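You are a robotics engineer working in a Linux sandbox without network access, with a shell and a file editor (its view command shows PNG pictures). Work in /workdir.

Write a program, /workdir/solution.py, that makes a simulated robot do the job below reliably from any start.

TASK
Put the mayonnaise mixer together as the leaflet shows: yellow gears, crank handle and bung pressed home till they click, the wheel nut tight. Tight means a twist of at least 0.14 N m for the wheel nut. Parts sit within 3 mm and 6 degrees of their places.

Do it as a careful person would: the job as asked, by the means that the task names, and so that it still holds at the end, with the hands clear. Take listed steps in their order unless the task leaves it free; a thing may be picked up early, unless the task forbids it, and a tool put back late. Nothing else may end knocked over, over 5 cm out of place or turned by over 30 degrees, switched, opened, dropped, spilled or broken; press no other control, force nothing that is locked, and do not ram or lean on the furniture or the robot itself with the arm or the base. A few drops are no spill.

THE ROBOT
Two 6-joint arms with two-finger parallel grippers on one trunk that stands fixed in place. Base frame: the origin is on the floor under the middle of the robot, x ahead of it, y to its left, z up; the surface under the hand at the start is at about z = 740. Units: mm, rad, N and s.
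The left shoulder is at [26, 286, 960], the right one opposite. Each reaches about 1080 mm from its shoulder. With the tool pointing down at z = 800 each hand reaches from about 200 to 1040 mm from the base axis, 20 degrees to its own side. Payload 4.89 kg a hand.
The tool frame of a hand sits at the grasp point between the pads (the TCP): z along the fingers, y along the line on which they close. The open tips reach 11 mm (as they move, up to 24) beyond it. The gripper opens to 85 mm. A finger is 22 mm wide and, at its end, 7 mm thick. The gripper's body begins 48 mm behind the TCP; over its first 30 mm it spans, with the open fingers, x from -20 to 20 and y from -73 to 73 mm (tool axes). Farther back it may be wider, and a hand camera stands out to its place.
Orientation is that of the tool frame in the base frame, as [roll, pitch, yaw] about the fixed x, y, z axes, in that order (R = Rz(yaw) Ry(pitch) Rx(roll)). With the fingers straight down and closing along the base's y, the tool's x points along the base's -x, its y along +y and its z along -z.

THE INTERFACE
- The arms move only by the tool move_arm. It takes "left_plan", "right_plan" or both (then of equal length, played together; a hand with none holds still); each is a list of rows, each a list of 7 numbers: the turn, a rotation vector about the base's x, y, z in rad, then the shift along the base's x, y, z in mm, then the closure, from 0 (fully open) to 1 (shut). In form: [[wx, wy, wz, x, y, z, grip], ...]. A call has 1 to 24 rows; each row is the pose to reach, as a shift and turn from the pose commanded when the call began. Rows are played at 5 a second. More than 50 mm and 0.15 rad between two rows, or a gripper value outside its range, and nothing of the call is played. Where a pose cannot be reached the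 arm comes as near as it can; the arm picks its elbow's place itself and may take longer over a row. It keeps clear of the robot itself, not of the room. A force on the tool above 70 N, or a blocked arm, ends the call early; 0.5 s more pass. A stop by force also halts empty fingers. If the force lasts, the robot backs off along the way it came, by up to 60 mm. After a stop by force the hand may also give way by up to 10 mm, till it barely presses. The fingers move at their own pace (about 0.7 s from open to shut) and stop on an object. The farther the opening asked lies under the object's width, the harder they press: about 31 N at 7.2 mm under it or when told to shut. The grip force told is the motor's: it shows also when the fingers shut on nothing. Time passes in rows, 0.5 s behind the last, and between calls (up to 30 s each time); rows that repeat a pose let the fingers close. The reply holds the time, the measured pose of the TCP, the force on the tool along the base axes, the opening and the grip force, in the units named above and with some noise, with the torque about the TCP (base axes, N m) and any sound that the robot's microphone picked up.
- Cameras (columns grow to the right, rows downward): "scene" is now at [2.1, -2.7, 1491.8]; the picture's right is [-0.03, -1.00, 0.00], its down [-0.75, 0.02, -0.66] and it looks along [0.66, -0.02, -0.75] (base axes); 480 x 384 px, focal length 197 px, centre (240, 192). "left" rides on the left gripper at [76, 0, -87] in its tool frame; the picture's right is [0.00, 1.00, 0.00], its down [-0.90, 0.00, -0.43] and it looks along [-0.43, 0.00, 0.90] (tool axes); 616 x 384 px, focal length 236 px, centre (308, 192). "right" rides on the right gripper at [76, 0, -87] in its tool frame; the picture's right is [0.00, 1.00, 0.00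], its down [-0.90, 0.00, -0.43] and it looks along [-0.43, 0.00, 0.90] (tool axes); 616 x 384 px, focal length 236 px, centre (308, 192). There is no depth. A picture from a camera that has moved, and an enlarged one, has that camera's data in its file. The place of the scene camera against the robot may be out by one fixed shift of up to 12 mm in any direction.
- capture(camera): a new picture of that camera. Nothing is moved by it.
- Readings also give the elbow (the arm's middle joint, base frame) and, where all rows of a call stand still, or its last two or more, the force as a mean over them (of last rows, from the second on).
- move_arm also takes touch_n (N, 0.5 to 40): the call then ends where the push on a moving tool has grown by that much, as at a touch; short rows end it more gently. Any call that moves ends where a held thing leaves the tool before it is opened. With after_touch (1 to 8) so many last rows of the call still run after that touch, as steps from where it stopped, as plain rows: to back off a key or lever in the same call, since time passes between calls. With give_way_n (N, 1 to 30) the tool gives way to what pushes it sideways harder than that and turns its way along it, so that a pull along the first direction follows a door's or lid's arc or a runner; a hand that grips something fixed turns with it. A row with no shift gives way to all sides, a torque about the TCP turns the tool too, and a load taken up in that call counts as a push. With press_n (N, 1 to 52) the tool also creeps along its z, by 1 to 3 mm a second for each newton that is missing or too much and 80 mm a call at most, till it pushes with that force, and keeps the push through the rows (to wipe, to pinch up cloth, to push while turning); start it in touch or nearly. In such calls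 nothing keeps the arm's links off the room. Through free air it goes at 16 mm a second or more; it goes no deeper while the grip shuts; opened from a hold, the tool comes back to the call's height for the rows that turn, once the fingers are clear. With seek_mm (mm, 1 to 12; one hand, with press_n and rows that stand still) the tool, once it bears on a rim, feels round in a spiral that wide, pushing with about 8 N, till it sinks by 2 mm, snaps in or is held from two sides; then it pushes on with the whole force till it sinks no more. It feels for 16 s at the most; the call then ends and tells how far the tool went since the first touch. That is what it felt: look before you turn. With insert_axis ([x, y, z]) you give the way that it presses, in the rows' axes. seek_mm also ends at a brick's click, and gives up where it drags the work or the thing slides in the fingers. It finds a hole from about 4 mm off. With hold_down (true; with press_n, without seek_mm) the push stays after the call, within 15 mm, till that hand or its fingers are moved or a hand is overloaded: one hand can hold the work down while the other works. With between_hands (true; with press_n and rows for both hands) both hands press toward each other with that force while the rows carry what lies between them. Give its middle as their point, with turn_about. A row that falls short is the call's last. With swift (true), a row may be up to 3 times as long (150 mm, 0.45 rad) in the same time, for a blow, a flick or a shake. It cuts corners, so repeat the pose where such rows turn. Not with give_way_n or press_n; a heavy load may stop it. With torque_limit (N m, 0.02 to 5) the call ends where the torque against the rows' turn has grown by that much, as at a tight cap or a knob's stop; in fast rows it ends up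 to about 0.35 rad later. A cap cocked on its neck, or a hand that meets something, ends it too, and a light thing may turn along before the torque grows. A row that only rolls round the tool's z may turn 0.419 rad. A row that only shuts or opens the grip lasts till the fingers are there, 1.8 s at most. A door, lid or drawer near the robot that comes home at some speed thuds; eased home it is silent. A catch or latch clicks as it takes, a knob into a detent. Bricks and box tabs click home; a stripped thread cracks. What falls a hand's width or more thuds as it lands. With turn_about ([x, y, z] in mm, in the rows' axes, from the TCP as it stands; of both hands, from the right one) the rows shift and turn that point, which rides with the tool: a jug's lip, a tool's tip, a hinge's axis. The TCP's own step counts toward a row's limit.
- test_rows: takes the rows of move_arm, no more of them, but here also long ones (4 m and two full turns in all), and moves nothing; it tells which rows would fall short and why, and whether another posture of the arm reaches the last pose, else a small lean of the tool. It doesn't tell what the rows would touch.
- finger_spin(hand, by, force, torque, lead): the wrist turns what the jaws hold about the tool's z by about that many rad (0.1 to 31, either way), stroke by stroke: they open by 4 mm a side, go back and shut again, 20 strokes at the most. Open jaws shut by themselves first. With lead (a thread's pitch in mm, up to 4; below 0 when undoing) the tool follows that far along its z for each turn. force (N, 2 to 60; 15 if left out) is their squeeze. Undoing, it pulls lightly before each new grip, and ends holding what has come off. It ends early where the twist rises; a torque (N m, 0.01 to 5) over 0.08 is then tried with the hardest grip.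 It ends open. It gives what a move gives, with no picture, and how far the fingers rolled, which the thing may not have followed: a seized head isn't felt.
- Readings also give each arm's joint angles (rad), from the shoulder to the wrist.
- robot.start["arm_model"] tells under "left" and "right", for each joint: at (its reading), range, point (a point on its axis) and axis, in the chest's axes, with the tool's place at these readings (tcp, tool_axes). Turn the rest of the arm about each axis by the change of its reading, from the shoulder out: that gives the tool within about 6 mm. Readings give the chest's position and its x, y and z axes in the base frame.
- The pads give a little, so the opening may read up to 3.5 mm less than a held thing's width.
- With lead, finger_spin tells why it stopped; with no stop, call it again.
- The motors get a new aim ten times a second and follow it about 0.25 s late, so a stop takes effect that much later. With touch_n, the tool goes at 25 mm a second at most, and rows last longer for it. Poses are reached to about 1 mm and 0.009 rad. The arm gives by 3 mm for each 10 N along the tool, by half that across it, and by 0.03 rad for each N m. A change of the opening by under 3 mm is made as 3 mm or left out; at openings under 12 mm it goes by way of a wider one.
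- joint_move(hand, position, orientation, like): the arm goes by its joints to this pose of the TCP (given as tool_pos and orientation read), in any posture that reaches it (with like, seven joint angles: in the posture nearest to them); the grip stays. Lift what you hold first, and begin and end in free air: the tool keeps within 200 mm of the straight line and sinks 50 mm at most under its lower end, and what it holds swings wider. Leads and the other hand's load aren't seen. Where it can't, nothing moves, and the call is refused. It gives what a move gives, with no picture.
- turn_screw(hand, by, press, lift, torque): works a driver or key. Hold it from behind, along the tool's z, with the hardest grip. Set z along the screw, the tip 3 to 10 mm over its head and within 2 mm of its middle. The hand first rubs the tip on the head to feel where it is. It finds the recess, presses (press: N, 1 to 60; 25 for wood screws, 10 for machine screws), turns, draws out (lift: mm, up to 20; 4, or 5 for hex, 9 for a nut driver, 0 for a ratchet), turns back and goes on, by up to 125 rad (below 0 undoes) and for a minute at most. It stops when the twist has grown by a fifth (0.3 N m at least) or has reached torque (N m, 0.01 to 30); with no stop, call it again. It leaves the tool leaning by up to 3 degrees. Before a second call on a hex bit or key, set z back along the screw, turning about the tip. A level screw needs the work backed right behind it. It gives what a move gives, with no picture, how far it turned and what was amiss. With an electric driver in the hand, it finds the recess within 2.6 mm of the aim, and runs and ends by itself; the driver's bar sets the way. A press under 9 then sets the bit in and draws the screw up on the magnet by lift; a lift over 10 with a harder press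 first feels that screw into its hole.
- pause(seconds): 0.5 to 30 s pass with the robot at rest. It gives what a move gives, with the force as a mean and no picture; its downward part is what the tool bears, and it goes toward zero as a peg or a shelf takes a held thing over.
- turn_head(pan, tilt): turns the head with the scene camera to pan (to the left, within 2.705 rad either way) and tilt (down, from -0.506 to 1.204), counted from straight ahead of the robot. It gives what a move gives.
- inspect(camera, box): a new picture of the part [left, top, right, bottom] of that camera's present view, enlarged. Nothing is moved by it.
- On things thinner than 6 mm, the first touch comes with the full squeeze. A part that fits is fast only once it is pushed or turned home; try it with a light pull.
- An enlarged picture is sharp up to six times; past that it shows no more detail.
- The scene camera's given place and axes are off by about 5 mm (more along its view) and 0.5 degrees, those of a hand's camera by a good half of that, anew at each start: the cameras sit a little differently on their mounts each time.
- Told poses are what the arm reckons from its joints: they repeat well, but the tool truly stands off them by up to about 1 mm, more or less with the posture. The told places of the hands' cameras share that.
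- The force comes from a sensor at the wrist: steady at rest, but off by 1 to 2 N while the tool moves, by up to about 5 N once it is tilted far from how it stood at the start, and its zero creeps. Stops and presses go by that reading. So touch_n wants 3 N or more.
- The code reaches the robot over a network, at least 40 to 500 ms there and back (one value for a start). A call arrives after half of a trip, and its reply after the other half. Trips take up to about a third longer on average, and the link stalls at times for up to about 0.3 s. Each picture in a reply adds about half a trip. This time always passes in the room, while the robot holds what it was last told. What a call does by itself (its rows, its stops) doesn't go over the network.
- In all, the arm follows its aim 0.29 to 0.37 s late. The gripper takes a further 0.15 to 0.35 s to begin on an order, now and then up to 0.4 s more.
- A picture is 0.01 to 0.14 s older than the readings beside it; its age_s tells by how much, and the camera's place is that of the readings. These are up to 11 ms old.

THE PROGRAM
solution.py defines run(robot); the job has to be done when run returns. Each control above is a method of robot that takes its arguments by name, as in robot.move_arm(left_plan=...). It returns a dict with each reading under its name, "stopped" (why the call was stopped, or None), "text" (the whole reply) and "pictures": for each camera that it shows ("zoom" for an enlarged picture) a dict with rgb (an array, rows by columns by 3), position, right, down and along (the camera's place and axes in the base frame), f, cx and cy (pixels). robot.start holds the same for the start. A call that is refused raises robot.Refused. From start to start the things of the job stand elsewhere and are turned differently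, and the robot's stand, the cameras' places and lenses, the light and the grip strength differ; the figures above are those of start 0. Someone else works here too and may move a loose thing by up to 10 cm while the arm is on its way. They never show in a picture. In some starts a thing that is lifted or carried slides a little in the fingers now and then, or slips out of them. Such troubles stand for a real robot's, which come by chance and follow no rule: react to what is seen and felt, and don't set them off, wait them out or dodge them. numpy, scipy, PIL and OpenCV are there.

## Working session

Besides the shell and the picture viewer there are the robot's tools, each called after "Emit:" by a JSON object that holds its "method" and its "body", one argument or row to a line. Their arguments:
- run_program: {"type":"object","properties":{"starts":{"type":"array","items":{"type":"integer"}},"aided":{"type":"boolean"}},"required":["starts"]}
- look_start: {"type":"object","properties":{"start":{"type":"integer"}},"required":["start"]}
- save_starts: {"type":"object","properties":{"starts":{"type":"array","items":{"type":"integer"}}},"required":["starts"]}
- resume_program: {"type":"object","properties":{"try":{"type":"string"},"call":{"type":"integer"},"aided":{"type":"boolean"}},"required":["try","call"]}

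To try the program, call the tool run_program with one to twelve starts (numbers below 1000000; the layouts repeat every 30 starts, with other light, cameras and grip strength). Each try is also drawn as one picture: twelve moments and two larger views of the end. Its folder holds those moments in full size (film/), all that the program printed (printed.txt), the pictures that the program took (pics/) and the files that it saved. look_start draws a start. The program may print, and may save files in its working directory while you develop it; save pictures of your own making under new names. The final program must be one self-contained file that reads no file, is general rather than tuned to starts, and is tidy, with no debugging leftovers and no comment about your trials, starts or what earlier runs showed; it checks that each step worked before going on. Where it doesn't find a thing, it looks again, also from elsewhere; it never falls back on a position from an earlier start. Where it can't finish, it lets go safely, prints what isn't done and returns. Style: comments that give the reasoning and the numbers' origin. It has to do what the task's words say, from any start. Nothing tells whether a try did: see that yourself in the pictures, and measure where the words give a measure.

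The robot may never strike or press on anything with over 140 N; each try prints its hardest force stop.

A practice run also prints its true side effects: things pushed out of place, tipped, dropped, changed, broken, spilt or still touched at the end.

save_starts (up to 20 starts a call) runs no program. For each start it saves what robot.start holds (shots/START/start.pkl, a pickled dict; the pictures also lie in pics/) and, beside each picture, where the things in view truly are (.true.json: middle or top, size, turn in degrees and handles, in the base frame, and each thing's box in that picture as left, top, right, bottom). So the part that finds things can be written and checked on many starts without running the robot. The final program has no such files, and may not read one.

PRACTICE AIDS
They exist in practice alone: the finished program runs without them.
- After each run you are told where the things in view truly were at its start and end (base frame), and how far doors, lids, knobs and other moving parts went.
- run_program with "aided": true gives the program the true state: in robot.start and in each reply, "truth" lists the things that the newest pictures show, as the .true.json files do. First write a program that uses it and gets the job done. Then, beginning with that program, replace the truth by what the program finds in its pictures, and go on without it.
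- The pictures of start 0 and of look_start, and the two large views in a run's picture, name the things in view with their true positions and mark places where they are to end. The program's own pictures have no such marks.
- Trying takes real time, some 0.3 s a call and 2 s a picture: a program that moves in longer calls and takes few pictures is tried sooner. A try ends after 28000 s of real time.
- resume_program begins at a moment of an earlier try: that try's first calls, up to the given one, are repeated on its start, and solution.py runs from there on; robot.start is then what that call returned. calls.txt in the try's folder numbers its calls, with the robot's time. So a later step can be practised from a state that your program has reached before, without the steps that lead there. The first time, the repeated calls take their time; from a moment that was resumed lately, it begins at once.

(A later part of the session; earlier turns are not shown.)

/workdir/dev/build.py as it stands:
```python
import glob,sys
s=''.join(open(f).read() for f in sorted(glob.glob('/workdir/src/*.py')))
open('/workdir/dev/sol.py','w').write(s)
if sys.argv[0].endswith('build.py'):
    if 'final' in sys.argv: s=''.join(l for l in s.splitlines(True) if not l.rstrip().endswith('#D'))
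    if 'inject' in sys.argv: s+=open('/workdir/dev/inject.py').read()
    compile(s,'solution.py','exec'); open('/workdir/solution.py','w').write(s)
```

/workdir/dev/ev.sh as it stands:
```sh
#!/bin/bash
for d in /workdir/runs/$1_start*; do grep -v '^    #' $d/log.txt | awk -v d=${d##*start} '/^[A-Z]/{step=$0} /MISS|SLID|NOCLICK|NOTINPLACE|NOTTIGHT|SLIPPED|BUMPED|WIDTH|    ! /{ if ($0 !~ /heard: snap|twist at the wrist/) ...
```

Emit:
{"method": "run_program", "body": {
  "starts": [75,76,77,78,79,80,81,82,83,84,85,86]
}}

```text
start 75: the program ran to its end; ended at 778 s after 359 calls; force stops 0; side effects: none; picture: runs/034_start75/film.png
truly, at the start (base frame, mm): mixer jar middle [704.0, 3.0, 786.0], turned -27.0 degrees; mixer beater middle [607.0, 484.0, 795.0], turned -100.0 degrees; mixer beater middle [589.0, 386.0, 795.0], turned -100.0 degrees; mixer lid middle [754.0, 397.0, 768.0], turned -100.0 degrees; crank wheel middle [707.0, -176.0, 755.0], turned -87.0 degrees; oil dripper middle [816.0, -161.0, 775.0], turned -87.0 degrees; dripper needle middle [820.0, -231.0, 784.0], turned -87.0 degrees; small gear middle [602.0, -181.0, 755.0], turned -87.0 degrees; small gear middle [607.0, -280.0, 755.0], turned -87.0 degrees; wheel nut middle [711.0, -256.0, 751.0], turned -87.0 degrees; crank handle middle [713.0, -316.0, 760.0], turned -87.0 degrees; lid bung middle [823.0, -301.0, 758.0], turned -87.0 degrees; whisk tray middle [695.0, 407.0, 751.0], turned -100.0 degrees; gear tray middle [715.0, -235.0, 753.0], turned -87.0 degrees
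truly, at the end (base frame, mm): mixer jar middle [704.0, 3.0, 786.0], turned -27.0 degrees; mixer beater middle [674.0, 19.0, 807.0], turned -117.0 degrees; mixer beater middle [711.0, -1.0, 807.0], turned -117.0 degrees; mixer lid middle [703.0, 3.0, 850.0], turned -27.0 degrees; crank wheel middle [755.0, -24.0, 853.0], turned -28.0 degrees; oil dripper middle [667.0, 53.0, 859.0], turned -60.0 degrees; dripper needle middle [667.0, 53.0, 874.0], turned -85.0 degrees; small gear middle [711.0, -1.0, 854.0], turned -117.0 degrees; small gear middle [674.0, 19.0, 854.0], turned -78.0 degrees; wheel nut middle [756.0, -24.0, 871.0], turned -85.0 degrees; crank handle middle [776.0, -35.0, 870.0], turned -80.0 degrees; lid bung middle [642.0, 4.0, 844.0], turned -31.0 degrees; whisk tray middle [695.0, 407.0, 751.0], turned -100.0 degrees

start 76: the program ran to its end; ended at 838 s after 367 calls; force stops 0; side effects: none; picture: runs/034_start76/film.png
truly, at the start (base frame, mm): mixer jar middle [616.0, -54.0, 786.0], turned -87.0 degrees; mixer beater middle [502.0, 336.0, 795.0], turned -95.0 degrees; mixer beater middle [493.0, 237.0, 795.0], turned -95.0 degrees; mixer lid middle [656.0, 262.0, 768.0], turned -95.0 degrees; crank wheel middle [601.0, -294.0, 755.0], turned -86.0 degrees; oil dripper middle [710.0, -277.0, 775.0], turned -86.0 degrees; dripper needle middle [715.0, -347.0, 784.0], turned -86.0 degrees; small gear middle [497.0, -301.0, 755.0], turned -86.0 degrees; small gear middle [503.0, -401.0, 755.0], turned -86.0 degrees; wheel nut middle [607.0, -374.0, 751.0], turned -86.0 degrees; crank handle middle [610.0, -434.0, 760.0], turned -86.0 degrees; lid bung middle [720.0, -417.0, 758.0], turned -86.0 degrees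; gear tray middle [610.0, -354.0, 753.0], turned -86.0 degrees; whisk tray middle [596.0, 267.0, 751.0], turned -95.0 degrees; mixer leaflet middle [887.0, -47.0, 873.0], turned -90.0 degrees
truly, at the end (base frame, mm): mixer jar middle [616.0, -54.0, 786.0], turned -87.0 degrees; mixer beater middle [614.0, -20.0, 807.0], turned -88.0 degrees; mixer beater middle [616.0, -62.0, 807.0], turned -177.0 degrees; mixer lid middle [616.0, -54.0, 850.0], turned -87.0 degrees; crank wheel middle [619.0, -112.0, 853.0], turned -84.0 degrees; oil dripper middle [641.0, 3.0, 859.0], turned -63.0 degrees; dripper needle middle [640.0, 3.0, 874.0], turned -71.0 degrees; small gear middle [614.0, -20.0, 854.0], turned -86.0 degrees; small gear middle [616.0, -62.0, 854.0], turned -151.0 degrees; wheel nut middle [619.0, -113.0, 871.0], turned -88.0 degrees; crank handle middle [622.0, -135.0, 870.0], turned -127.0 degrees; lid bung middle [585.0, 0.0, 844.0], turned -84.0 degrees; gear tray middle [610.0, -354.0, 753.0], turned -86.0 degrees; whisk tray middle [596.0, 267.0, 751.0], turned -95.0 degrees

start 77: the program ran to its end; ended at 788 s after 386 calls; force stops 0; side effects: none; picture: runs/034_start77/film.png
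truly, at the start (base frame, mm): mixer jar middle [636.0, -61.0, 786.0], turned -151.0 degrees; mixer beater middle [511.0, 395.0, 795.0], turned -97.0 degrees; mixer beater middle [500.0, 296.0, 795.0], turned -97.0 degrees; mixer lid middle [663.0, 317.0, 768.0], turned -97.0 degrees; crank wheel middle [589.0, -256.0, 755.0], turned -85.0 degrees; oil dripper middle [698.0, -236.0, 775.0], turned -85.0 degrees; dripper needle middle [704.0, -306.0, 784.0], turned -85.0 degrees; small gear middle [485.0, -265.0, 755.0], turned -85.0 degrees; small gear middle [493.0, -365.0, 755.0], turned -85.0 degrees; wheel nut middle [596.0, -336.0, 751.0], turned -85.0 degrees; crank handle middle [601.0, -395.0, 760.0], turned -85.0 degrees; lid bung middle [710.0, -376.0, 758.0], turned -85.0 degrees; whisk tray middle [604.0, 324.0, 751.0], turned -97.0 degrees; gear tray middle [599.0, -315.0, 753.0], turned -85.0 degrees; mixer leaflet middle [890.0, 14.0, 873.0], turned -90.0 degrees
truly, at the end (base frame, mm): mixer jar middle [636.0, -61.0, 786.0], turned -151.0 degrees; mixer beater middle [666.0, -45.0, 807.0], turned -60.0 degrees; mixer beater middle [630.0, -65.0, 807.0], turned -61.0 degrees; mixer lid middle [637.0, -61.0, 850.0], turned -151.0 degrees; crank wheel middle [585.0, -89.0, 853.0], turned -152.0 degrees; oil dripper middle [698.0, -59.0, 859.0], turned -66.0 degrees; dripper needle middle [698.0, -59.0, 874.0], turned -86.0 degrees; small gear middle [666.0, -45.0, 854.0], turned -70.0 degrees; small gear middle [630.0, -65.0, 854.0], turned -64.0 degrees; wheel nut middle [585.0, -90.0, 871.0], turned -86.0 degrees; crank handle middle [565.0, -100.0, 870.0], turned -28.0 degrees; lid bung middle [671.0, -10.0, 844.0], turned -158.0 degrees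; whisk tray middle [604.0, 324.0, 751.0], turned -97.0 degrees; gear tray middle [599.0, -315.0, 753.0], turned -85.0 degrees

start 78: the program ran to its end; ended at 867 s after 420 calls; force stops 0; side effects: none; picture: runs/034_start78/film.png
truly, at the start (base frame, mm): mixer jar middle [593.0, 91.0, 786.0], turned 109.0 degrees; mixer beater middle [508.0, 461.0, 795.0], turned -102.0 degrees; mixer beater middle [487.0, 363.0, 795.0], turned -102.0 degrees; mixer lid middle [652.0, 369.0, 768.0], turned -102.0 degrees; crank wheel middle [598.0, -183.0, 755.0], turned -93.0 degrees; oil dripper middle [708.0, -179.0, 775.0], turned -93.0 degrees; dripper needle middle [705.0, -249.0, 784.0], turned -93.0 degrees; small gear middle [493.0, -178.0, 755.0], turned -93.0 degrees; small gear middle [488.0, -278.0, 755.0], turned -93.0 degrees; wheel nut middle [594.0, -263.0, 751.0], turned -93.0 degrees; crank handle middle [591.0, -323.0, 760.0], turned -93.0 degrees; lid bung middle [701.0, -319.0, 758.0], turned -93.0 degrees; gear tray middle [600.0, -243.0, 753.0], turned -93.0 degrees; whisk tray middle [593.0, 382.0, 751.0], turned -102.0 degrees
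truly, at the end (base frame, mm): mixer jar middle [593.0, 91.0, 786.0], turned 109.0 degrees; mixer beater middle [605.0, 59.0, 807.0], turned -71.0 degrees; mixer beater middle [591.0, 98.0, 807.0], turned -161.0 degrees; mixer lid middle [593.0, 91.0, 850.0], turned 109.0 degrees; crank wheel middle [574.0, 147.0, 853.0], turned 110.0 degrees; oil dripper middle [584.0, 30.0, 859.0], turned -119.0 degrees; dripper needle middle [584.0, 30.0, 874.0], turned -94.0 degrees; small gear middle [591.0, 98.0, 854.0], turned -162.0 degrees; small gear middle [605.0, 59.0, 854.0], turned -97.0 degrees; wheel nut middle [574.0, 147.0, 871.0], turned -85.0 degrees; crank handle middle [566.0, 168.0, 870.0], turned 163.0 degrees; lid bung middle [637.0, 48.0, 844.0], turned -139.0 degrees; whisk tray middle [593.0, 382.0, 751.0], turned -102.0 degrees; gear tray middle [600.0, -243.0, 753.0], turned -93.0 degrees

start 79: the program ran to its end; ended at 762 s after 367 calls; force stops 0; side effects: none; picture: runs/034_start79/film.png
truly, at the start (base frame, mm): mixer jar middle [740.0, 1.0, 786.0], turned 104.0 degrees; mixer beater middle [550.0, 374.0, 795.0], turned -86.0 degrees; mixer beater middle [556.0, 274.0, 795.0], turned -86.0 degrees; mixer lid middle [714.0, 324.0, 768.0], turned -86.0 degrees; crank wheel middle [648.0, -199.0, 755.0], turned -91.0 degrees; oil dripper middle [758.0, -191.0, 775.0], turned -91.0 degrees; dripper needle middle [757.0, -261.0, 784.0], turned -91.0 degrees; small gear middle [543.0, -198.0, 755.0], turned -91.0 degrees; small gear middle [541.0, -298.0, 755.0], turned -91.0 degrees; wheel nut middle [647.0, -279.0, 751.0], turned -91.0 degrees; crank handle middle [646.0, -339.0, 760.0], turned -91.0 degrees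; lid bung middle [756.0, -331.0, 758.0], turned -91.0 degrees; whisk tray middle [654.0, 321.0, 751.0], turned -86.0 degrees; gear tray middle [652.0, -260.0, 753.0], turned -91.0 degrees
truly, at the end (base frame, mm): mixer jar middle [741.0, 1.0, 786.0], turned 104.0 degrees; mixer beater middle [749.0, -32.0, 807.0], turned -76.0 degrees; mixer beater middle [739.0, 9.0, 807.0], turned -76.0 degrees; mixer lid middle [741.0, 1.0, 850.0], turned 104.0 degrees; crank wheel middle [727.0, 58.0, 853.0], turned 103.0 degrees; oil dripper middle [728.0, -58.0, 859.0], turned -117.0 degrees; dripper needle middle [728.0, -58.0, 874.0], turned -92.0 degrees; small gear middle [739.0, 9.0, 854.0], turned -166.0 degrees; small gear middle [749.0, -32.0, 854.0], turned -102.0 degrees; wheel nut middle [727.0, 59.0, 871.0], turned -90.0 degrees; crank handle middle [722.0, 81.0, 870.0], turned 154.0 degrees; lid bung middle [782.0, -45.0, 844.0], turned -142.0 degrees; whisk tray middle [654.0, 321.0, 751.0], turned -86.0 degrees; gear tray middle [652.0, -260.0, 753.0], turned -91.0 degrees

start 80: the program ran to its end; ended at 1199 s after 503 calls; force stops 0; side effects: none; picture: runs/034_start80/film.png
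truly, at the start (base frame, mm): mixer jar middle [728.0, 28.0, 786.0], turned -32.0 degrees; mixer beater middle [616.0, 432.0, 795.0], turned -103.0 degrees; mixer beater middle [594.0, 334.0, 795.0], turned -103.0 degrees; mixer lid middle [759.0, 338.0, 768.0], turned -103.0 degrees; crank wheel middle [701.0, -171.0, 755.0], turned -93.0 degrees; oil dripper middle [811.0, -166.0, 775.0], turned -93.0 degrees; dripper needle middle [808.0, -236.0, 784.0], turned -93.0 degrees; small gear middle [596.0, -167.0, 755.0], turned -93.0 degrees; small gear middle [591.0, -267.0, 755.0], turned -93.0 degrees; wheel nut middle [697.0, -251.0, 751.0], turned -93.0 degrees; crank handle middle [694.0, -311.0, 760.0], turned -93.0 degrees; lid bung middle [805.0, -306.0, 758.0], turned -93.0 degrees; gear tray middle [703.0, -232.0, 753.0], turned -93.0 degrees; whisk tray middle [701.0, 351.0, 751.0], turned -103.0 degrees
truly, at the end (base frame, mm): mixer jar middle [728.0, 28.0, 786.0], turned -32.0 degrees; mixer beater middle [699.0, 47.0, 807.0], turned -122.0 degrees; mixer beater middle [735.0, 24.0, 807.0], turned -122.0 degrees; mixer lid middle [728.0, 28.0, 850.0], turned -32.0 degrees; crank wheel middle [777.0, -3.0, 853.0], turned -32.0 degrees; oil dripper middle [696.0, 82.0, 859.0], turned -113.0 degrees; dripper needle middle [696.0, 81.0, 874.0], turned -95.0 degrees; small gear middle [735.0, 24.0, 854.0], turned -121.0 degrees; small gear middle [699.0, 47.0, 854.0], turned -84.0 degrees; wheel nut middle [778.0, -3.0, 871.0], turned -39.0 degrees; crank handle middle [797.0, -15.0, 870.0], turned -158.0 degrees; lid bung middle [666.0, 34.0, 844.0], turned -100.0 degrees; whisk tray middle [701.0, 351.0, 751.0], turned -103.0 degrees

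start 81: the program ran to its end; ended at 969 s after 442 calls; force stops 0; side effects: none; picture: runs/034_start81/film.png
truly, at the start (base frame, mm): mixer jar middle [698.0, -47.0, 786.0], turned -91.0 degrees; mixer beater middle [562.0, 416.0, 795.0], turned -78.0 degrees; mixer beater middle [583.0, 318.0, 795.0], turned -78.0 degrees; mixer lid middle [731.0, 390.0, 768.0], turned -78.0 degrees; crank wheel middle [594.0, -267.0, 755.0], turned -88.0 degrees; oil dripper middle [703.0, -254.0, 775.0], turned -88.0 degrees; dripper needle middle [705.0, -324.0, 784.0], turned -88.0 degrees; small gear middle [489.0, -270.0, 755.0], turned -88.0 degrees; small gear middle [491.0, -370.0, 755.0], turned -88.0 degrees; wheel nut middle [596.0, -347.0, 751.0], turned -88.0 degrees; crank handle middle [598.0, -407.0, 760.0], turned -88.0 degrees; lid bung middle [707.0, -394.0, 758.0], turned -88.0 degrees; gear tray middle [600.0, -327.0, 753.0], turned -88.0 degrees; whisk tray middle [672.0, 377.0, 751.0], turned -78.0 degrees; mixer leaflet middle [900.0, -11.0, 873.0], turned -91.0 degrees
truly, at the end (base frame, mm): mixer jar middle [699.0, -47.0, 786.0], turned -91.0 degrees; mixer beater middle [699.0, -13.0, 807.0], turned -90.0 degrees; mixer beater middle [698.0, -55.0, 807.0], turned -2.0 degrees; mixer lid middle [698.0, -47.0, 850.0], turned -91.0 degrees; crank wheel middle [698.0, -106.0, 853.0], turned -88.0 degrees; oil dripper middle [726.0, 8.0, 859.0], turned -65.0 degrees; dripper needle middle [726.0, 8.0, 874.0], turned -89.0 degrees; small gear middle [699.0, -13.0, 854.0], turned -91.0 degrees; small gear middle [698.0, -55.0, 854.0], turned 0.0 degrees; wheel nut middle [697.0, -106.0, 871.0], turned -88.0 degrees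; crank handle middle [698.0, -129.0, 870.0], turned 7.0 degrees; lid bung middle [671.0, 8.0, 844.0], turned -94.0 degrees; gear tray middle [600.0, -327.0, 753.0], turned -88.0 degrees; whisk tray middle [672.0, 377.0, 751.0], turned -78.0 degrees

start 82: the program ran to its end; ended at 971 s after 384 calls; force stops 0; side effects: none; picture: runs/034_start82/film.png
truly, at the start (base frame, mm): mixer jar middle [641.0, 51.0, 786.0], turned 90.0 degrees; mixer beater middle [564.0, 447.0, 795.0], turned -92.0 degrees; mixer beater middle [561.0, 347.0, 795.0], turned -92.0 degrees; mixer lid middle [722.0, 382.0, 768.0], turned -92.0 degrees; crank wheel middle [587.0, -262.0, 755.0], turned -82.0 degrees; oil dripper middle [694.0, -236.0, 775.0], turned -82.0 degrees; dripper needle middle [705.0, -305.0, 784.0], turned -82.0 degrees; small gear middle [483.0, -277.0, 755.0], turned -82.0 degrees; small gear middle [498.0, -376.0, 755.0], turned -82.0 degrees; wheel nut middle [599.0, -341.0, 751.0], turned -82.0 degrees; crank handle middle [608.0, -401.0, 760.0], turned -82.0 degrees; lid bung middle [715.0, -375.0, 758.0], turned -82.0 degrees; whisk tray middle [662.0, 384.0, 751.0], turned -92.0 degrees; gear tray middle [601.0, -321.0, 753.0], turned -82.0 degrees; mixer leaflet middle [895.0, 19.0, 873.0], turned -91.0 degrees
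truly, at the end (base frame, mm): mixer jar middle [641.0, 51.0, 786.0], turned 90.0 degrees; mixer beater middle [641.0, 18.0, 807.0], turned -91.0 degrees; mixer beater middle [642.0, 60.0, 807.0], turned -89.0 degrees; mixer lid middle [642.0, 51.0, 850.0], turned 90.0 degrees; crank wheel middle [642.0, 110.0, 853.0], turned 91.0 degrees; oil dripper middle [614.0, -4.0, 859.0], turned -62.0 degrees; dripper needle middle [613.0, -5.0, 874.0], turned -82.0 degrees; small gear middle [641.0, 18.0, 854.0], turned -89.0 degrees; small gear middle [642.0, 60.0, 854.0], turned -156.0 degrees; wheel nut middle [642.0, 110.0, 871.0], turned -82.0 degrees; crank handle middle [642.0, 133.0, 870.0], turned 49.0 degrees; lid bung middle [670.0, -4.0, 844.0], turned -92.0 degrees; gear tray middle [601.0, -321.0, 753.0], turned -82.0 degrees; whisk tray middle [662.0, 384.0, 751.0], turned -92.0 degrees

start 83: the program ran to its end; ended at 748 s after 360 calls; force stops 0; side effects: none; picture: runs/034_start83/film.png
truly, at the start (base frame, mm): mixer jar middle [667.0, 177.0, 786.0], turned -46.0 degrees; mixer beater middle [541.0, 510.0, 795.0], turned -94.0 degrees; mixer beater middle [534.0, 411.0, 795.0], turned -94.0 degrees; mixer lid middle [696.0, 439.0, 768.0], turned -94.0 degrees; crank wheel middle [658.0, -136.0, 755.0], turned -89.0 degrees; oil dripper middle [768.0, -124.0, 775.0], turned -89.0 degrees; dripper needle middle [769.0, -194.0, 784.0], turned -89.0 degrees; small gear middle [553.0, -138.0, 755.0], turned -89.0 degrees; small gear middle [555.0, -238.0, 755.0], turned -89.0 degrees; wheel nut middle [660.0, -216.0, 751.0], turned -89.0 degrees; crank handle middle [661.0, -276.0, 760.0], turned -89.0 degrees; lid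 bung middle [771.0, -264.0, 758.0], turned -89.0 degrees; gear tray middle [664.0, -196.0, 753.0], turned -89.0 degrees; whisk tray middle [636.0, 443.0, 751.0], turned -94.0 degrees
truly, at the end (base frame, mm): mixer jar middle [667.0, 177.0, 786.0], turned -46.0 degrees; mixer beater middle [672.0, 171.0, 807.0], turned -135.0 degrees; mixer beater middle [643.0, 201.0, 807.0], turned -135.0 degrees; mixer lid middle [667.0, 177.0, 850.0], turned -45.0 degrees; crank wheel middle [708.0, 135.0, 853.0], turned -44.0 degrees; oil dripper middle [647.0, 236.0, 859.0], turned -64.0 degrees; dripper needle middle [647.0, 235.0, 874.0], turned -89.0 degrees; small gear middle [672.0, 171.0, 854.0], turned -135.0 degrees; small gear middle [643.0, 201.0, 854.0], turned -97.0 degrees; wheel nut middle [708.0, 135.0, 871.0], turned -89.0 degrees; crank handle middle [724.0, 119.0, 870.0], turned -103.0 degrees; lid bung middle [608.0, 196.0, 844.0], turned -49.0 degrees; whisk tray middle [636.0, 443.0, 751.0], turned -94.0 degrees

start 84: the program ran to its end; ended at 799 s after 363 calls; force stops 0; side effects: none; picture: runs/034_start84/film.png
truly, at the start (base frame, mm): mixer jar middle [557.0, 64.0, 786.0], turned 18.0 degrees; mixer beater middle [540.0, 469.0, 795.0], turned -78.0 degrees; mixer beater middle [561.0, 371.0, 795.0], turned -78.0 degrees; mixer lid middle [709.0, 443.0, 768.0], turned -78.0 degrees; crank wheel middle [589.0, -138.0, 755.0], turned -81.0 degrees; oil dripper middle [696.0, -111.0, 775.0], turned -81.0 degrees; dripper needle middle [707.0, -180.0, 784.0], turned -81.0 degrees; small gear middle [485.0, -155.0, 755.0], turned -81.0 degrees; small gear middle [501.0, -254.0, 755.0], turned -81.0 degrees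; wheel nut middle [601.0, -217.0, 751.0], turned -81.0 degrees; crank handle middle [611.0, -277.0, 760.0], turned -81.0 degrees; lid bung middle [718.0, -249.0, 758.0], turned -81.0 degrees; gear tray middle [603.0, -197.0, 753.0], turned -81.0 degrees; whisk tray middle [650.0, 431.0, 751.0], turned -78.0 degrees
truly, at the end (base frame, mm): mixer jar middle [557.0, 64.0, 786.0], turned 18.0 degrees; mixer beater middle [524.0, 54.0, 807.0], turned -71.0 degrees; mixer beater middle [565.0, 67.0, 807.0], turned -71.0 degrees; mixer lid middle [557.0, 64.0, 850.0], turned 18.0 degrees; crank wheel middle [613.0, 83.0, 853.0], turned 18.0 degrees; oil dripper middle [496.0, 74.0, 859.0], turned -69.0 degrees; dripper needle middle [496.0, 74.0, 874.0], turned -83.0 degrees; small gear middle [565.0, 67.0, 854.0], turned -72.0 degrees; small gear middle [524.0, 54.0, 854.0], turned -84.0 degrees; wheel nut middle [613.0, 83.0, 871.0], turned -83.0 degrees; crank handle middle [635.0, 90.0, 870.0], turned -38.0 degrees; lid bung middle [514.0, 21.0, 844.0], turned 12.0 degrees; whisk tray middle [650.0, 431.0, 751.0], turned -78.0 degrees; gear tray middle [603.0, -197.0, 753.0], turned -81.0 degrees

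start 85: the program ran to its end; ended at 1028 s after 459 calls; force stops 0; side effects: none; picture: runs/034_start85/film.png
truly, at the start (base frame, mm): mixer jar middle [710.0, -44.0, 786.0], turned 123.0 degrees; mixer beater middle [574.0, 442.0, 795.0], turned -95.0 degrees; mixer beater middle [565.0, 342.0, 795.0], turned -95.0 degrees; mixer lid middle [728.0, 368.0, 768.0], turned -95.0 degrees; crank wheel middle [662.0, -256.0, 755.0], turned -90.0 degrees; oil dripper middle [772.0, -247.0, 775.0], turned -90.0 degrees; dripper needle middle [772.0, -317.0, 784.0], turned -90.0 degrees; small gear middle [557.0, -255.0, 755.0], turned -90.0 degrees; small gear middle [556.0, -355.0, 755.0], turned -90.0 degrees; wheel nut middle [662.0, -336.0, 751.0], turned -90.0 degrees; crank handle middle [661.0, -396.0, 760.0], turned -90.0 degrees; lid bung middle [771.0, -387.0, 758.0], turned -90.0 degrees; whisk tray middle [669.0, 373.0, 751.0], turned -95.0 degrees; gear tray middle [667.0, -316.0, 753.0], turned -90.0 degrees; mixer leaflet middle [937.0, 3.0, 873.0], turned -90.0 degrees
truly, at the end (base frame, mm): mixer jar middle [711.0, -44.0, 786.0], turned 123.0 degrees; mixer beater middle [729.0, -73.0, 807.0], turned -57.0 degrees; mixer beater middle [707.0, -37.0, 807.0], turned -150.0 degrees; mixer lid middle [711.0, -44.0, 850.0], turned 122.0 degrees; crank wheel middle [680.0, 5.0, 853.0], turned 120.0 degrees; oil dripper middle [716.0, -106.0, 859.0], turned -118.0 degrees; dripper needle middle [716.0, -106.0, 874.0], turned -92.0 degrees; small gear middle [707.0, -37.0, 854.0], turned -148.0 degrees; small gear middle [729.0, -73.0, 854.0], turned -83.0 degrees; wheel nut middle [679.0, 6.0, 871.0], turned -85.0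 degrees; crank handle middle [668.0, 25.0, 870.0], turned 161.0 degrees; lid bung middle [764.0, -76.0, 844.0], turned -61.0 degrees; whisk tray middle [669.0, 373.0, 751.0], turned -95.0 degrees; gear tray middle [667.0, -316.0, 753.0], turned -90.0 degrees

start 86: the program ran to its end; ended at 852 s after 370 calls; force stops 0; side effects: none; picture: runs/034_start86/film.png
truly, at the start (base frame, mm): mixer jar middle [668.0, 18.0, 786.0], turned -142.0 degrees; mixer beater middle [601.0, 363.0, 795.0], turned -82.0 degrees; mixer beater middle [615.0, 263.0, 795.0], turned -82.0 degrees; mixer lid middle [768.0, 325.0, 768.0], turned -82.0 degrees; crank wheel middle [645.0, -287.0, 755.0], turned -91.0 degrees; oil dripper middle [755.0, -280.0, 775.0], turned -91.0 degrees; dripper needle middle [753.0, -350.0, 784.0], turned -91.0 degrees; small gear middle [540.0, -285.0, 755.0], turned -91.0 degrees; small gear middle [537.0, -385.0, 755.0], turned -91.0 degrees; wheel nut middle [643.0, -367.0, 751.0], turned -91.0 degrees; crank handle middle [641.0, -427.0, 760.0], turned -91.0 degrees; lid bung middle [752.0, -420.0, 758.0], turned -91.0 degrees; gear tray middle [648.0, -347.0, 753.0], turned -91.0 degrees; whisk tray middle [709.0, 317.0, 751.0], turned -82.0 degrees; mixer leaflet middle [937.0, -71.0, 873.0], turned -91.0 degrees
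truly, at the end (base frame, mm): mixer jar middle [668.0, 18.0, 786.0], turned -142.0 degrees; mixer beater middle [661.0, 13.0, 807.0], turned -53.0 degrees; mixer beater middle [695.0, 39.0, 807.0], turned -54.0 degrees; mixer lid middle [668.0, 18.0, 850.0], turned -142.0 degrees; crank wheel middle [621.0, -18.0, 853.0], turned -142.0 degrees; oil dripper middle [728.0, 29.0, 859.0], turned -111.0 degrees; dripper needle middle [728.0, 29.0, 874.0], turned -93.0 degrees; small gear middle [695.0, 39.0, 854.0], turned -93.0 degrees; small gear middle [661.0, 13.0, 854.0], turned -50.0 degrees; wheel nut middle [621.0, -18.0, 871.0], turned -106.0 degrees; crank handle middle [603.0, -32.0, 870.0], turned -105.0 degrees; lid bung middle [694.0, 74.0, 844.0], turned -28.0 degrees; gear tray middle [648.0, -348.0, 753.0], turned -91.0 degrees; whisk tray middle [709.0, 317.0, 751.0], turned -82.0 degrees
```

```bash
cd /workdir; python dev/build.py final && cp solution.py keep/sol_034_final.py && rm -rf keep/src_034 && cp -r src keep/src_034; for d in runs/034_start*; do echo "$d: $(grep -c 'heard: snap' $d/log.txt) snaps; $(grep -cE 'foot|lay clear' $d/log.txt) rim; printed: $(head -c 200 $d/printed.txt)"; done; dev/ev.sh 034
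```

```text
runs/034_start75: 4 snaps; 0 rim; printed: 
runs/034_start76: 4 snaps; 0 rim; printed: 
runs/034_start77: 4 snaps; 0 rim; printed: 
runs/034_start78: 4 snaps; 0 rim; printed: 
runs/034_start79: 4 snaps; 0 rim; printed: 
runs/034_start80: 4 snaps; 2 rim; printed: 
runs/034_start81: 4 snaps; 0 rim; printed: 
runs/034_start82: 4 snaps; 0 rim; printed: 
runs/034_start83: 4 snaps; 0 rim; printed: 
runs/034_start84: 4 snaps; 0 rim; printed: 
runs/034_start85: 4 snaps; 0 rim; printed: 
runs/034_start86: 4 snaps; 0 rim; printed: 
76 BUNG:  grip 0.59 0.69 [1.04 0.04 0.03 0.   0.   0.  ] [-0.08  0.2   2.39  0.    0.25 -0.  ] SLID
77 FIRST BEATER:  grip 0.59 0.7 [ 0.49 -0.27 -0.    0.2   0.22 -0.25] [-1.06 -0.12  3.43  0.11 -0.38  1.41] SLID
77 SECOND BEATER:  grip 0.45 0.65 [ 0.2   0.34 -0.   -0.29  0.06  0.36] [-0.55  0.29  3.94 -0.27 -0.76 -0.58] SLID
77 LID:  grip 0.3 0.71 [ 1.42  0.1   0.22 -0.26 -0.07  1.5 ] [-0.01  0.32  4.05 -0.59 -1.34 -0.12] SLID
77 BUNG:  grip 0.21 0.7 [ 0.15 -0.12  0.    0.01  0.02  0.  ] [ 1.01  0.36  1.72  0.08  0.12 -0.  ] SLID
78 CRANK WHEEL:  MISS
78 CRANK HANDLE:  grip 0.31 0.72 [-0.75 -0.06 -0.02 -0.02 -0.06  0.  ] [ 0.25 -0.   -2.61 -0.08  0.34 -0.  ] SLID
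79 FIRST GEAR:  grip 0.39 0.59 [-0.19  0.04 -0.01  0.07 -0.05 -0.55] [-0.52  0.06  0.29  0.01 -0.34  8.62] SLID
80 SECOND GEAR:  pre 0.04 [-0.34  1.59] 13.7 heading -0.0 off [0.43 1.64 0.16]
80 SECOND GEAR:  confirm yellow gear 0.0 [1.42 1.2  0.  ] 11.8 
80 WHEEL NUT:    ! right stopped in row 5 (right hand): the held thing left the tool; the commanded pose is now the measured one ['heard: thud'] [ 695.8 -251.2  936.9] 0.0 t 522.7
80 WHEEL NUT:  SLIPPED [ 695.48 -251.47  907.9 ]
80 WHEEL NUT:  confirm wheel nut 0.01 [2.97 0.12 0.  ] -0.0 
80 WHEEL NUT:  BUMPED 5.368273284070142
81 CRANK WHEEL:  MISS
81 CRANK HANDLE:  pre 0.04 [ 0.4  -1.94] -0.0 heading -0.79 off [-2.03 -1.15 -0.18]
81 CRANK HANDLE:  confirm crank handle 0.0 [-0.56  0.41 -0.  ] -0.0 
82 WHEEL NUT:  MISS
85 FIRST GEAR:  pre 0.07 [-1.39 -2.07] 14.2 heading -0.04 off [ 1.6  -1.58 -0.04]
85 FIRST GEAR:  confirm yellow gear 0.01 [-1.1   2.47  0.  ] 14.2 
85 SECOND GEAR:  grip 0.4 0.62 [ 0.07  0.16  0.01  0.03 -0.03 -0.15] [-0.39  0.23  0.71 -0.05 -0.08 -6.28] SLID
85 CRANK WHEEL:  MISS
86 FIRST GEAR:  grip 0.43 0.61 [ 0.18 -0.13  0.    0.08 -0.03 -0.53] [ 0.26 -0.06 -0.02 -0.    0.05  8.19] SLID
```

```bash
cd /workdir && awk '/^WHEEL NUT/{p=1} /^CRANK HANDLE/{p=0} p' runs/034_start80/log.txt | grep -v '^    #' | grep -vE "swing|cast" | cut -c1-170 | head -50; for s in 78 81 85; do echo "== $s"; awk '/^CRANK WHEEL/{p=1} /^WHEEL NUT/{p=0} p' runs/034_start$s/log.txt | grep -E "aim|touch|press|MISS|refine|gripped| grip " | cut -c1-150; done
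```

```text
WHEEL NUT
  confirm wheel nut 0.4 [ 0.65 -6.76 -0.  ] 0.0 
  room [10.94]
  pre 0.71 [-0.25 -0.53] -0.0 heading 0.01 off [ 0.21 -0.66 -0.33]
  gripped 0.61 23.2 [ 0.27 -0.43 29.  ] 33.7
    ! right stopped in row 5 (right hand): the held thing left the tool; the commanded pose is now the measured one ['heard: thud'] [ 695.8 -251.2  936.9] 0.0 t 522.7
  SLIPPED [ 695.48 -251.47  907.9 ]
  confirm wheel nut 0.01 [2.97 0.12 0.  ] -0.0 
  finds wheel nut [(0.63, array([ 704., -193.])), (0.48, array([ 553., -118.])), (0.43, array([ 907., -180.]))]
  finds wheel nut [(0.69, array([ 523., -239.])), (0.67, array([ 519., -323.])), (0.67, array([ 521., -291.]))]
  finds wheel nut [(0.64, array([ 702., -193.])), (0.46, array([ 905., -178.])), (0.41, array([758., -49.]))]
  measure wheel nut [(0.39, 176), (0.36, 5), (0.2, 96), (0.26, 14)] [ 703.69 -200.91  751.94] [ 702.49 -192.87  751.5 ]
  measure wheel nut [(0.44, 76), (0.36, 106)] [ 527.12 -241.32  753.84] [ 530.64 -239.82  755.6 ]
  foot 0.0 [ 514.7 -241.8  769.1] 0.01
  BUMPED 5.368273284070142
  finds wheel nut [(0.59, array([ 703., -195.])), (0.46, array([ 553., -120.])), (0.42, array([ 546., -321.]))]
  finds wheel nut [(0.61, array([ 592., -359.])), (0.55, array([ 700., -364.])), (0.53, array([700., -94.]))]
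  finds wheel nut [(0.6, array([ 703., -201.])), (0.48, array([ 544., -329.])), (0.45, array([ 551., -118.]))]
  measure wheel nut [(0.23, 100), (0.23, 78)] [ 595.26 -352.19  755.15] [ 592.72 -351.76  755.6 ]
  measure wheel nut [(0.42, 179), (0.36, 6), (0.26, 94), (0.37, 4)] [ 704.82 -200.92  750.13] [ 702.57 -200.88  751.5 ]
  foot 22.9 [ 704.8 -200.9  775.6] -0.99
  measure wheel nut [(0.63, 1)] [ 399.23    0.01 1174.92] [ 399.82   -0.05 1177.66]
  pre 0.63 [0.38 0.43] -86.7 heading 0.15 off [-0.31  0.53 -0.45]
  gripped 0.75 23.2 [-0.18  0.12 28.77] 33.6
  mixer 0.71 [0.66 0.14] 0.03
  refine lid 0.84 [ 0.31 -0.15] -0.0
  grip 0.77 0.78 [ 0.1   0.05 -0.01 -0.02 -0.04 -0.  ] [ 0.84 -0.01 -1.03 -0.   -0.06 -0.  ] 
  mixer 0.77 [-0.17 -0.05] -0.01
  aim [0, 0] miss [-0.31 -0.44] tilt 0.12 heading -0.03
  touch wheel nut -0.7 [0.5, 0.7, 1.0]
  spin [778.9  -4.1 896.3] -0.47 13.003 35.3 [-0.12, 0.03, 0.04]
  spin [778.   -5.  893.4] -0.91 13.003 35.3 [-0.19, -0.04, 0.01]
    ! left the twist at the wrist rose to the torque asked for [] [777.6  -4.5 891.8] 35.3 t 968.2
  spin [777.6  -4.5 891.8] -1.97 10.559 35.3 [-0.08, 0.07, 0.02]
  mixer 0.63 [-0.1   0.21] -0.25
  result wheel nut 0.62 [ 0.22  0.08 -0.76] tilt 1.0 yaw 0.0 t 973.7
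  refine wheel nut 0.59 [0.42 0.2 ] 0.0
== 78
  gripped 0.65 21.6 [ 0.2   0.21 33.41] 28.4
  refine lid 0.59 [ 0.01 -0.  ] 0.0
  refine yellow gear 0.0 [0. 0.] 0.0
  grip 0.66 0.67 [ 0.64  0.24  0.02 -0.04  0.03 -0.24] [ 0.57  0.24  0.2  -0.05 -0.01 -0.34] 
  refine lid 0.6 [0. 0.] 0.0
  refine yellow gear 0.0 [0. 0.] 0.0
  grip 0.66 0.66 [ 0.22 -0.28  0.03  0.1   0.03  0.02] [-0.01 -0.27  0.44  0.1   0.05 -0.01] 
  refine lid 0.65 [-0.  0.] -0.0
  refine yellow gear 0.0 [0. 0.] 0.0
  grip 0.64 0.67 [ 0.02  0.1   0.02  0.    0.   -0.1 ] [-0.2   0.12  0.36 -0.08 -0.07 -0.18] 
  refine lid 0.64 [-0.01 -0.01] -0.0
  refine yellow gear 0.0 [0. 0.] 0.0
  grip 0.67 0.66 [-0.41 -0.17 -0.   -0.03 -0.03 -0.11] [-0.51 -0.18  0.11  0.01 -0.05 -0.08] 
  refine lid 0.59 [0.01 0.  ] -0.0
  refine yellow gear 0.0 [0. 0.] 0.0
  aim [0, 0] miss [ 0.41 -0.28] tilt 0.27 heading -1.42
  touch crank wheel 21.2 [0.4, 0.3, 0.9]
  press 0 21.0 False [-0.8, -0.8, 9.5]
  MISS
  refine lid 0.6 [-0.01  0.  ] 0.0
  refine yellow gear 0.0 [0. 0.] 0.0
  grip 0.62 0.66 [ 0.55  0.06  0.02 -0.09 -0.21 -0.25] [ 0.16  0.03  0.51 -0.04 -1.15 -0.39] 
  refine lid 0.65 [-0.02 -0.01] 0.0
  refine yellow gear 0.0 [0. 0.] 0.0
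  grip 0.64 0.65 [-0.53 -0.09  0.    0.03 -0.25 -0.19] [-0.92 -0.1   0.37  0.04 -0.93 -0.19] 
  refine lid 0.61 [-0. -0.] 0.0
  refine yellow gear 0.0 [0. 0.] 0.0
  grip 0.65 0.64 [ 0.17  0.15 -0.   -0.04 -0.2  -0.06] [ 0.07  0.14 -0.02 -0.08 -0.74 -0.09] 
  refine lid 0.64 [ 0.19 -0.36] 0.1
  refine yellow gear 0.0 [0. 0.] 0.0
  grip 0.66 0.64 [ 0.03  0.1   0.01  0.01 -0.1  -0.11] [-0.13  0.09  0.17 -0.02 -0.45 -0.12] 
  aim [0, 0] miss [0.49 0.32] tilt 0.6 heading -1.44
  touch crank wheel 0.3 [0.3, -0.1, 0.7]
  refine crank wheel 0.65 [-0.16  0.26] -0.4
== 81
  gripped 0.67 21.4 [ 0.63  0.27 32.81] 37.0
  refine lid 0.71 [-0.13 -0.03] 0.1
  refine yellow gear 0.0 [0. 0.] 0.0
  grip 0.62 0.63 [-0.09 -0.05  0.02  0.03 -0.05 -0.05] [-0.38 -0.    0.39 -0.03 -0.2  -0.11] 
  refine lid 0.67 [0. 0.] 0.0
  refine yellow gear 0.0 [0. 0.] 0.0
  grip 0.62 0.64 [ 0.   -0.03  0.02 -0.02 -0.03  0.04] [-0.34  0.01  0.47 -0.02 -0.17 -0.02] 
  refine lid 0.68 [ 0.01 -0.  ] 0.0
  refine yellow gear 0.0 [0. 0.] 0.0
  grip 0.61 0.63 [ 0.07  0.04  0.03 -0.01 -0.01  0.19] [-0.22  0.07  0.43 -0.07 -0.16  0.18] 
  refine lid 0.63 [ 0.01 -0.01] 0.0
  refine yellow gear 0.0 [0. 0.] 0.0
  grip 0.64 0.64 [-0.43  0.24 -0.   -0.01 -0.02  0.01] [-0.64  0.27  0.22 -0.02 -0.13 -0.02] 
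  refine lid 0.65 [-0.01 -0.  ] -0.0
  refine yellow gear 0.0 [0. 0.] 0.0
  aim [0, 0] miss [ 0.1  -0.13] tilt 0.15 heading 1.2
  touch crank wheel 21.4 [-0.2, -0.6, 0.5]
  press 0 21.4 False [-1.9, -1.4, 10.1]
  MISS
  refine lid 0.67 [ 0. -0.] -0.0
  refine yellow gear 0.0 [0. 0.] 0.0
  grip 0.61 0.64 [ 0.46 -0.24  0.04  0.15  0.02  0.11] [ 0.14 -0.23  0.57  0.07 -0.24  0.21] 
  refine lid 0.66 [ 0.01 -0.  ] 0.0
  refine yellow gear 0.0 [0. 0.] 0.0
  grip 0.61 0.62 [-0.23 -0.02  0.   -0.04 -0.08  0.16] [-0.48 -0.01  0.27 -0.06 -0.32  0.16] 
  refine lid 0.67 [ 0.01 -0.01] 0.0
  refine yellow gear 0.0 [0. 0.] 0.0
  grip 0.62 0.63 [ 0.08 -0.03  0.01 -0.02 -0.04  0.07] [-0.12 -0.03  0.26 -0.01 -0.18  0.09] 
  refine lid 0.65 [-0.01 -0.  ] 0.0
  refine yellow gear 0.0 [0. 0.] 0.0
  grip 0.62 0.62 [-0.1  -0.07 -0.   -0.02 -0.06  0.1 ] [-0.2  -0.07  0.08 -0.   -0.18  0.09] 
  refine lid 0.66 [-0.01 -0.01] -0.0
  refine yellow gear 0.0 [0. 0.] 0.0
  aim [0, 0] miss [-0.08 -0.21] tilt 0.28 heading 1.21
  touch crank wheel 21.5 [-0.2, 0.6, -0.3]
  press 0 0.4 False [0.1, 4.9, 9.4]
  refine crank wheel 0.64 [-0.04  0.03] 0.3
== 85
  gripped 0.66 21.3 [-0.01  0.18 33.02] 43.7
  refine lid 0.6 [0.01 0.02] -0.0
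  refine yellow gear 0.0 [0. 0.] 0.0
  grip 0.65 0.65 [-0.23  0.3  -0.02 -0.15 -0.12 -0.23] [-0.09  0.29 -0.32 -0.16 -0.23 -0.25] 
  refine lid 0.61 [0.01 0.  ] -0.0
  refine yellow gear 0.0 [0. 0.] 0.0
  grip 0.65 0.65 [-0.3   0.04 -0.02 -0.05 -0.08  0.01] [-0.19  0.04 -0.25 -0.07 -0.14 -0.01] 
  refine lid 0.64 [ 0.01 -0.  ] -0.0
  refine yellow gear 0.0 [0. 0.] 0.0
  grip 0.64 0.64 [ 0.47  0.15  0.01 -0.05  0.02  0.04] [ 0.53  0.13  0.02 -0.03 -0.08 -0.02] 
  refine lid 0.65 [0.01 0.  ] -0.0
  refine yellow gear 0.0 [0. 0.] 0.0
  grip 0.66 0.65 [-0.46  0.   -0.03  0.01 -0.1  -0.13] [-0.27 -0.   -0.41 -0.04 -0.15 -0.14] 
  refine lid 0.61 [-0. -0.] -0.0
  refine yellow gear 0.0 [0. 0.] 0.0
  aim [0, 0] miss [-0.08 -0.54] tilt 0.19 heading -1.27
  touch crank wheel 20.9 [-0.5, -0.7, 0.6]
  press 0 20.8 False [-2.0, -1.1, 9.9]
  MISS
  refine lid 0.63 [0. 0.] -0.0
  refine yellow gear 0.0 [0. 0.] 0.0
  grip 0.65 0.64 [ 0.08 -0.37  0.    0.07 -0.02  0.05] [ 0.08 -0.36 -0.02  0.08 -0.07  0.03] 
  refine lid 0.61 [ 0. -0.] -0.0
  refine yellow gear 0.0 [0. 0.] 0.0
  grip 0.65 0.65 [-0.12  0.06 -0.02 -0.07 -0.04 -0.03] [ 0.18  0.03 -0.46 -0.05  0.04 -0.  ] 
  refine lid 0.61 [0.01 0.  ] -0.0
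  refine yellow gear 0.0 [0. 0.] 0.0
  grip 0.64 0.64 [ 0.03  0.25 -0.01 -0.1   0.03  0.04] [ 0.22  0.24 -0.27 -0.08  0.15  0.03] 
  refine lid 0.61 [0. 0.] -0.0
  refine yellow gear 0.0 [0. 0.] 0.0
  grip 0.65 0.65 [ 0.25 -0.04  0.01  0.01  0.03  0.01] [ 0.11 -0.04  0.26  0.02  0.04 -0.01] 
  refine lid 0.6 [-0. -0.] 0.0
  refine yellow gear 0.0 [0. 0.] 0.0
  aim [0, 0] miss [-0.13 -0.1 ] tilt 0.13 heading -1.26
  touch crank wheel 19.4 [-0.6, -1.9, 0.5]
  press 0 -0.4 False [0.6, -3.5, 8.5]
  refine crank wheel 0.65 [-0.15  0.23] 0.3
```

```bash
cd /workdir && for r in 016 017 028 032 033 034; do n=0; m=0; for d in runs/${r}_start*; do [ -f $d/log.txt ] || continue; n=$((n+1)); k=$(awk '/^CRANK WHEEL/{p=1} /^WHEEL NUT/{p=0} p' $d/log.txt | grep -c MISS); m=$((m+k)); done; echo "$r runs $n wheel misses $m"; done
```

```text
016 runs 12 wheel misses 0
017 runs 12 wheel misses 0
028 runs 12 wheel misses 1
032 runs 12 wheel misses 0
033 runs 6 wheel misses 0
034 runs 12 wheel misses 3
```

```bash
cd /workdir && awk '/^CRANK WHEEL/{p=1} /^WHEEL NUT/{p=0} p' runs/034_start81/log.txt | cut -c1-120 | head -48; echo; for d in runs/0{16,17,28,32,33,34}_start*; do [ -f $d/log.txt ] || continue; k=$(awk '/^CRANK WHEEL/{p=1} /^WHEEL NUT/{p=0} p' $d/log.txt | grep -c "refine lid"); h=$(awk '/^CRANK WHEEL/{p=1} /^WHEEL NUT/{p=0} p' $d/log.txt | grep aim | head -1 | awk '{print $NF}'); g=$(awk '/^CRANK WHEEL/{p=1} /^WHEEL NUT/{p=0} p' $d/log.txt | grep "refine yellow" | head -1 | awk '{print $4}'); echo -n "${d#runs/}:$k/$h/$g  "; done | sed 's/_start/-/g'
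```

```text
CRANK WHEEL
    #57
  confirm crank wheel 0.72 [ 0.41 -0.51 -0.  ] -88.4 [0.53 0.66]
  room [14.82]
    #58
  pre 0.65 [-0.25 -0.17] -88.5 heading 1.24 off [ 0.62 -0.1  -0.6 ]
    #59
  gripped 0.67 21.4 [ 0.63  0.27 32.81] 37.0
    #60
  mixer 0.71 [-0.53 -1.89] 0.23
  refine lid 0.71 [-0.13 -0.03] 0.1
  refine yellow gear 0.0 [0. 0.] 0.0
    #61
  grip 0.62 0.63 [-0.09 -0.05  0.02  0.03 -0.05 -0.05] [-0.38 -0.    0.39 -0.03 -0.2  -0.11] 
  mixer 0.69 [0.29 1.77] -0.05
    #62
  mixer 0.66 [-0.02 -0.17] 0.03
  refine lid 0.67 [0. 0.] 0.0
  refine yellow gear 0.0 [0. 0.] 0.0
    #63
  grip 0.62 0.64 [ 0.   -0.03  0.02 -0.02 -0.03  0.04] [-0.34  0.01  0.47 -0.02 -0.17 -0.02] 
  mixer 0.69 [0.23 1.82] -0.08
    #64
  mixer 0.69 [0.07 0.2 ] -0.01
  refine lid 0.68 [ 0.01 -0.  ] 0.0
  refine yellow gear 0.0 [0. 0.] 0.0
    #65
  grip 0.61 0.63 [ 0.07  0.04  0.03 -0.01 -0.01  0.19] [-0.22  0.07  0.43 -0.07 -0.16  0.18] 
  mixer 0.75 [0.17 1.77] -0.08
    #66
  mixer 0.64 [0.02 0.05] 0.02
  refine lid 0.63 [ 0.01 -0.01] 0.0
  refine yellow gear 0.0 [0. 0.] 0.0
    #67
  grip 0.64 0.64 [-0.43  0.24 -0.   -0.01 -0.02  0.01] [-0.64  0.27  0.22 -0.02 -0.13 -0.02] 
  mixer 0.7 [0.07 1.82] -0.1
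    #68
  mixer 0.66 [ 0.24 -0.13] -0.01
  refine lid 0.65 [-0.01 -0.  ] -0.0
  refine yellow gear 0.0 [0. 0.] 0.0
  aim [0, 0] miss [ 0.1  -0.13] tilt 0.15 heading 1.2
  touch crank wheel 21.4 [-0.2, -0.6, 0.5]
  press 0 21.4 False [-1.9, -1.4, 10.1]
  MISS
    #69
  mixer 0.67 [-0.28 -0.03] -0.02
  refine lid 0.67 [ 0. -0.] -0.0
  refine yellow gear 0.0 [0. 0.] 0.0

016-61:1/0.18/0.73  016-67:1/-0.71/0.0  016-68:1/-1.09/0.71  016-69:1/0.91/0.75  016-70:1/0.72/0.0  016-71:1/0.05/0.0  016-72:2/-0.2/0.0  016-73:1/0.22/0.76  016-74:1/0.08/0.73  016-90:1/1.35/0.73  016-92:1/-0.8/0.73  016-93:1/-1.37/0.0  017-100:0//  017-101:1/0.07/0.0  017-102:1/-0.2/0.0  017-103:1/0.34/0.75  017-104:1/0.08/0.7  017-91:1/0.18/0.78  017-94:1/-0.33/0.77  017-95:1/0.75/0.0  017-96:1/0.62/0.75  017-97:1/-0.77/0.0  017-98:1/-1.09/0.73  017-99:1/0.91/0.72  028-156:1/0.63/0.73  028-162:1/-0.21/0.0  028-180:1/1.33/0.76  028-181:1/0.17/0.73  028-182:1/-0.73/0.73  028-186:1/0.63/0.76  028-187:1/-0.77/0.0  028-189:1/0.91/0.76  028-190:2/0.72/0.0  028-191:1/0.05/0.0  028-192:1/-0.21/0.0  028-211:1/0.19/0.72  032-45:1/-0.13/0.74  032-46:1/1.28/0.0  032-47:1/0.16/0.0  032-48:1/-1.58/0.0  032-49:1/-1.66/0.0  032-50:1/-0.91/0.7  032-51:1/1.2/0.0  032-52:1/1.21/0.76  032-53:1/-1.1/0.66  032-54:1/-0.07/0.7  032-55:1/-1.37/0.0  032-56:5/0.31/0.0  033-15:1/-0.2/0.78  033-2:1/-0.1/0.73  033-21:1/-1.23/0.74  033-24:1/0.6/0.75  033-45:1/-0.19/0.75  033-6:1/1.15/0.76  034-75:1/-0.14/0.74  034-76:1/-1.17/0.75  034-77:2/0.15/0.0  034-78:9/-1.42/0.0  034-79:1/-1.41/0.0  034-80:1/-0.22/0.72  034-81:10/1.2/0.0  034-82:1/1.48/0.78  034-83:1/-0.45/0.73  034-84:1/0.67/0.78  034-85:10/-1.27/0.0  034-86:1/0.3/0.0  
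```

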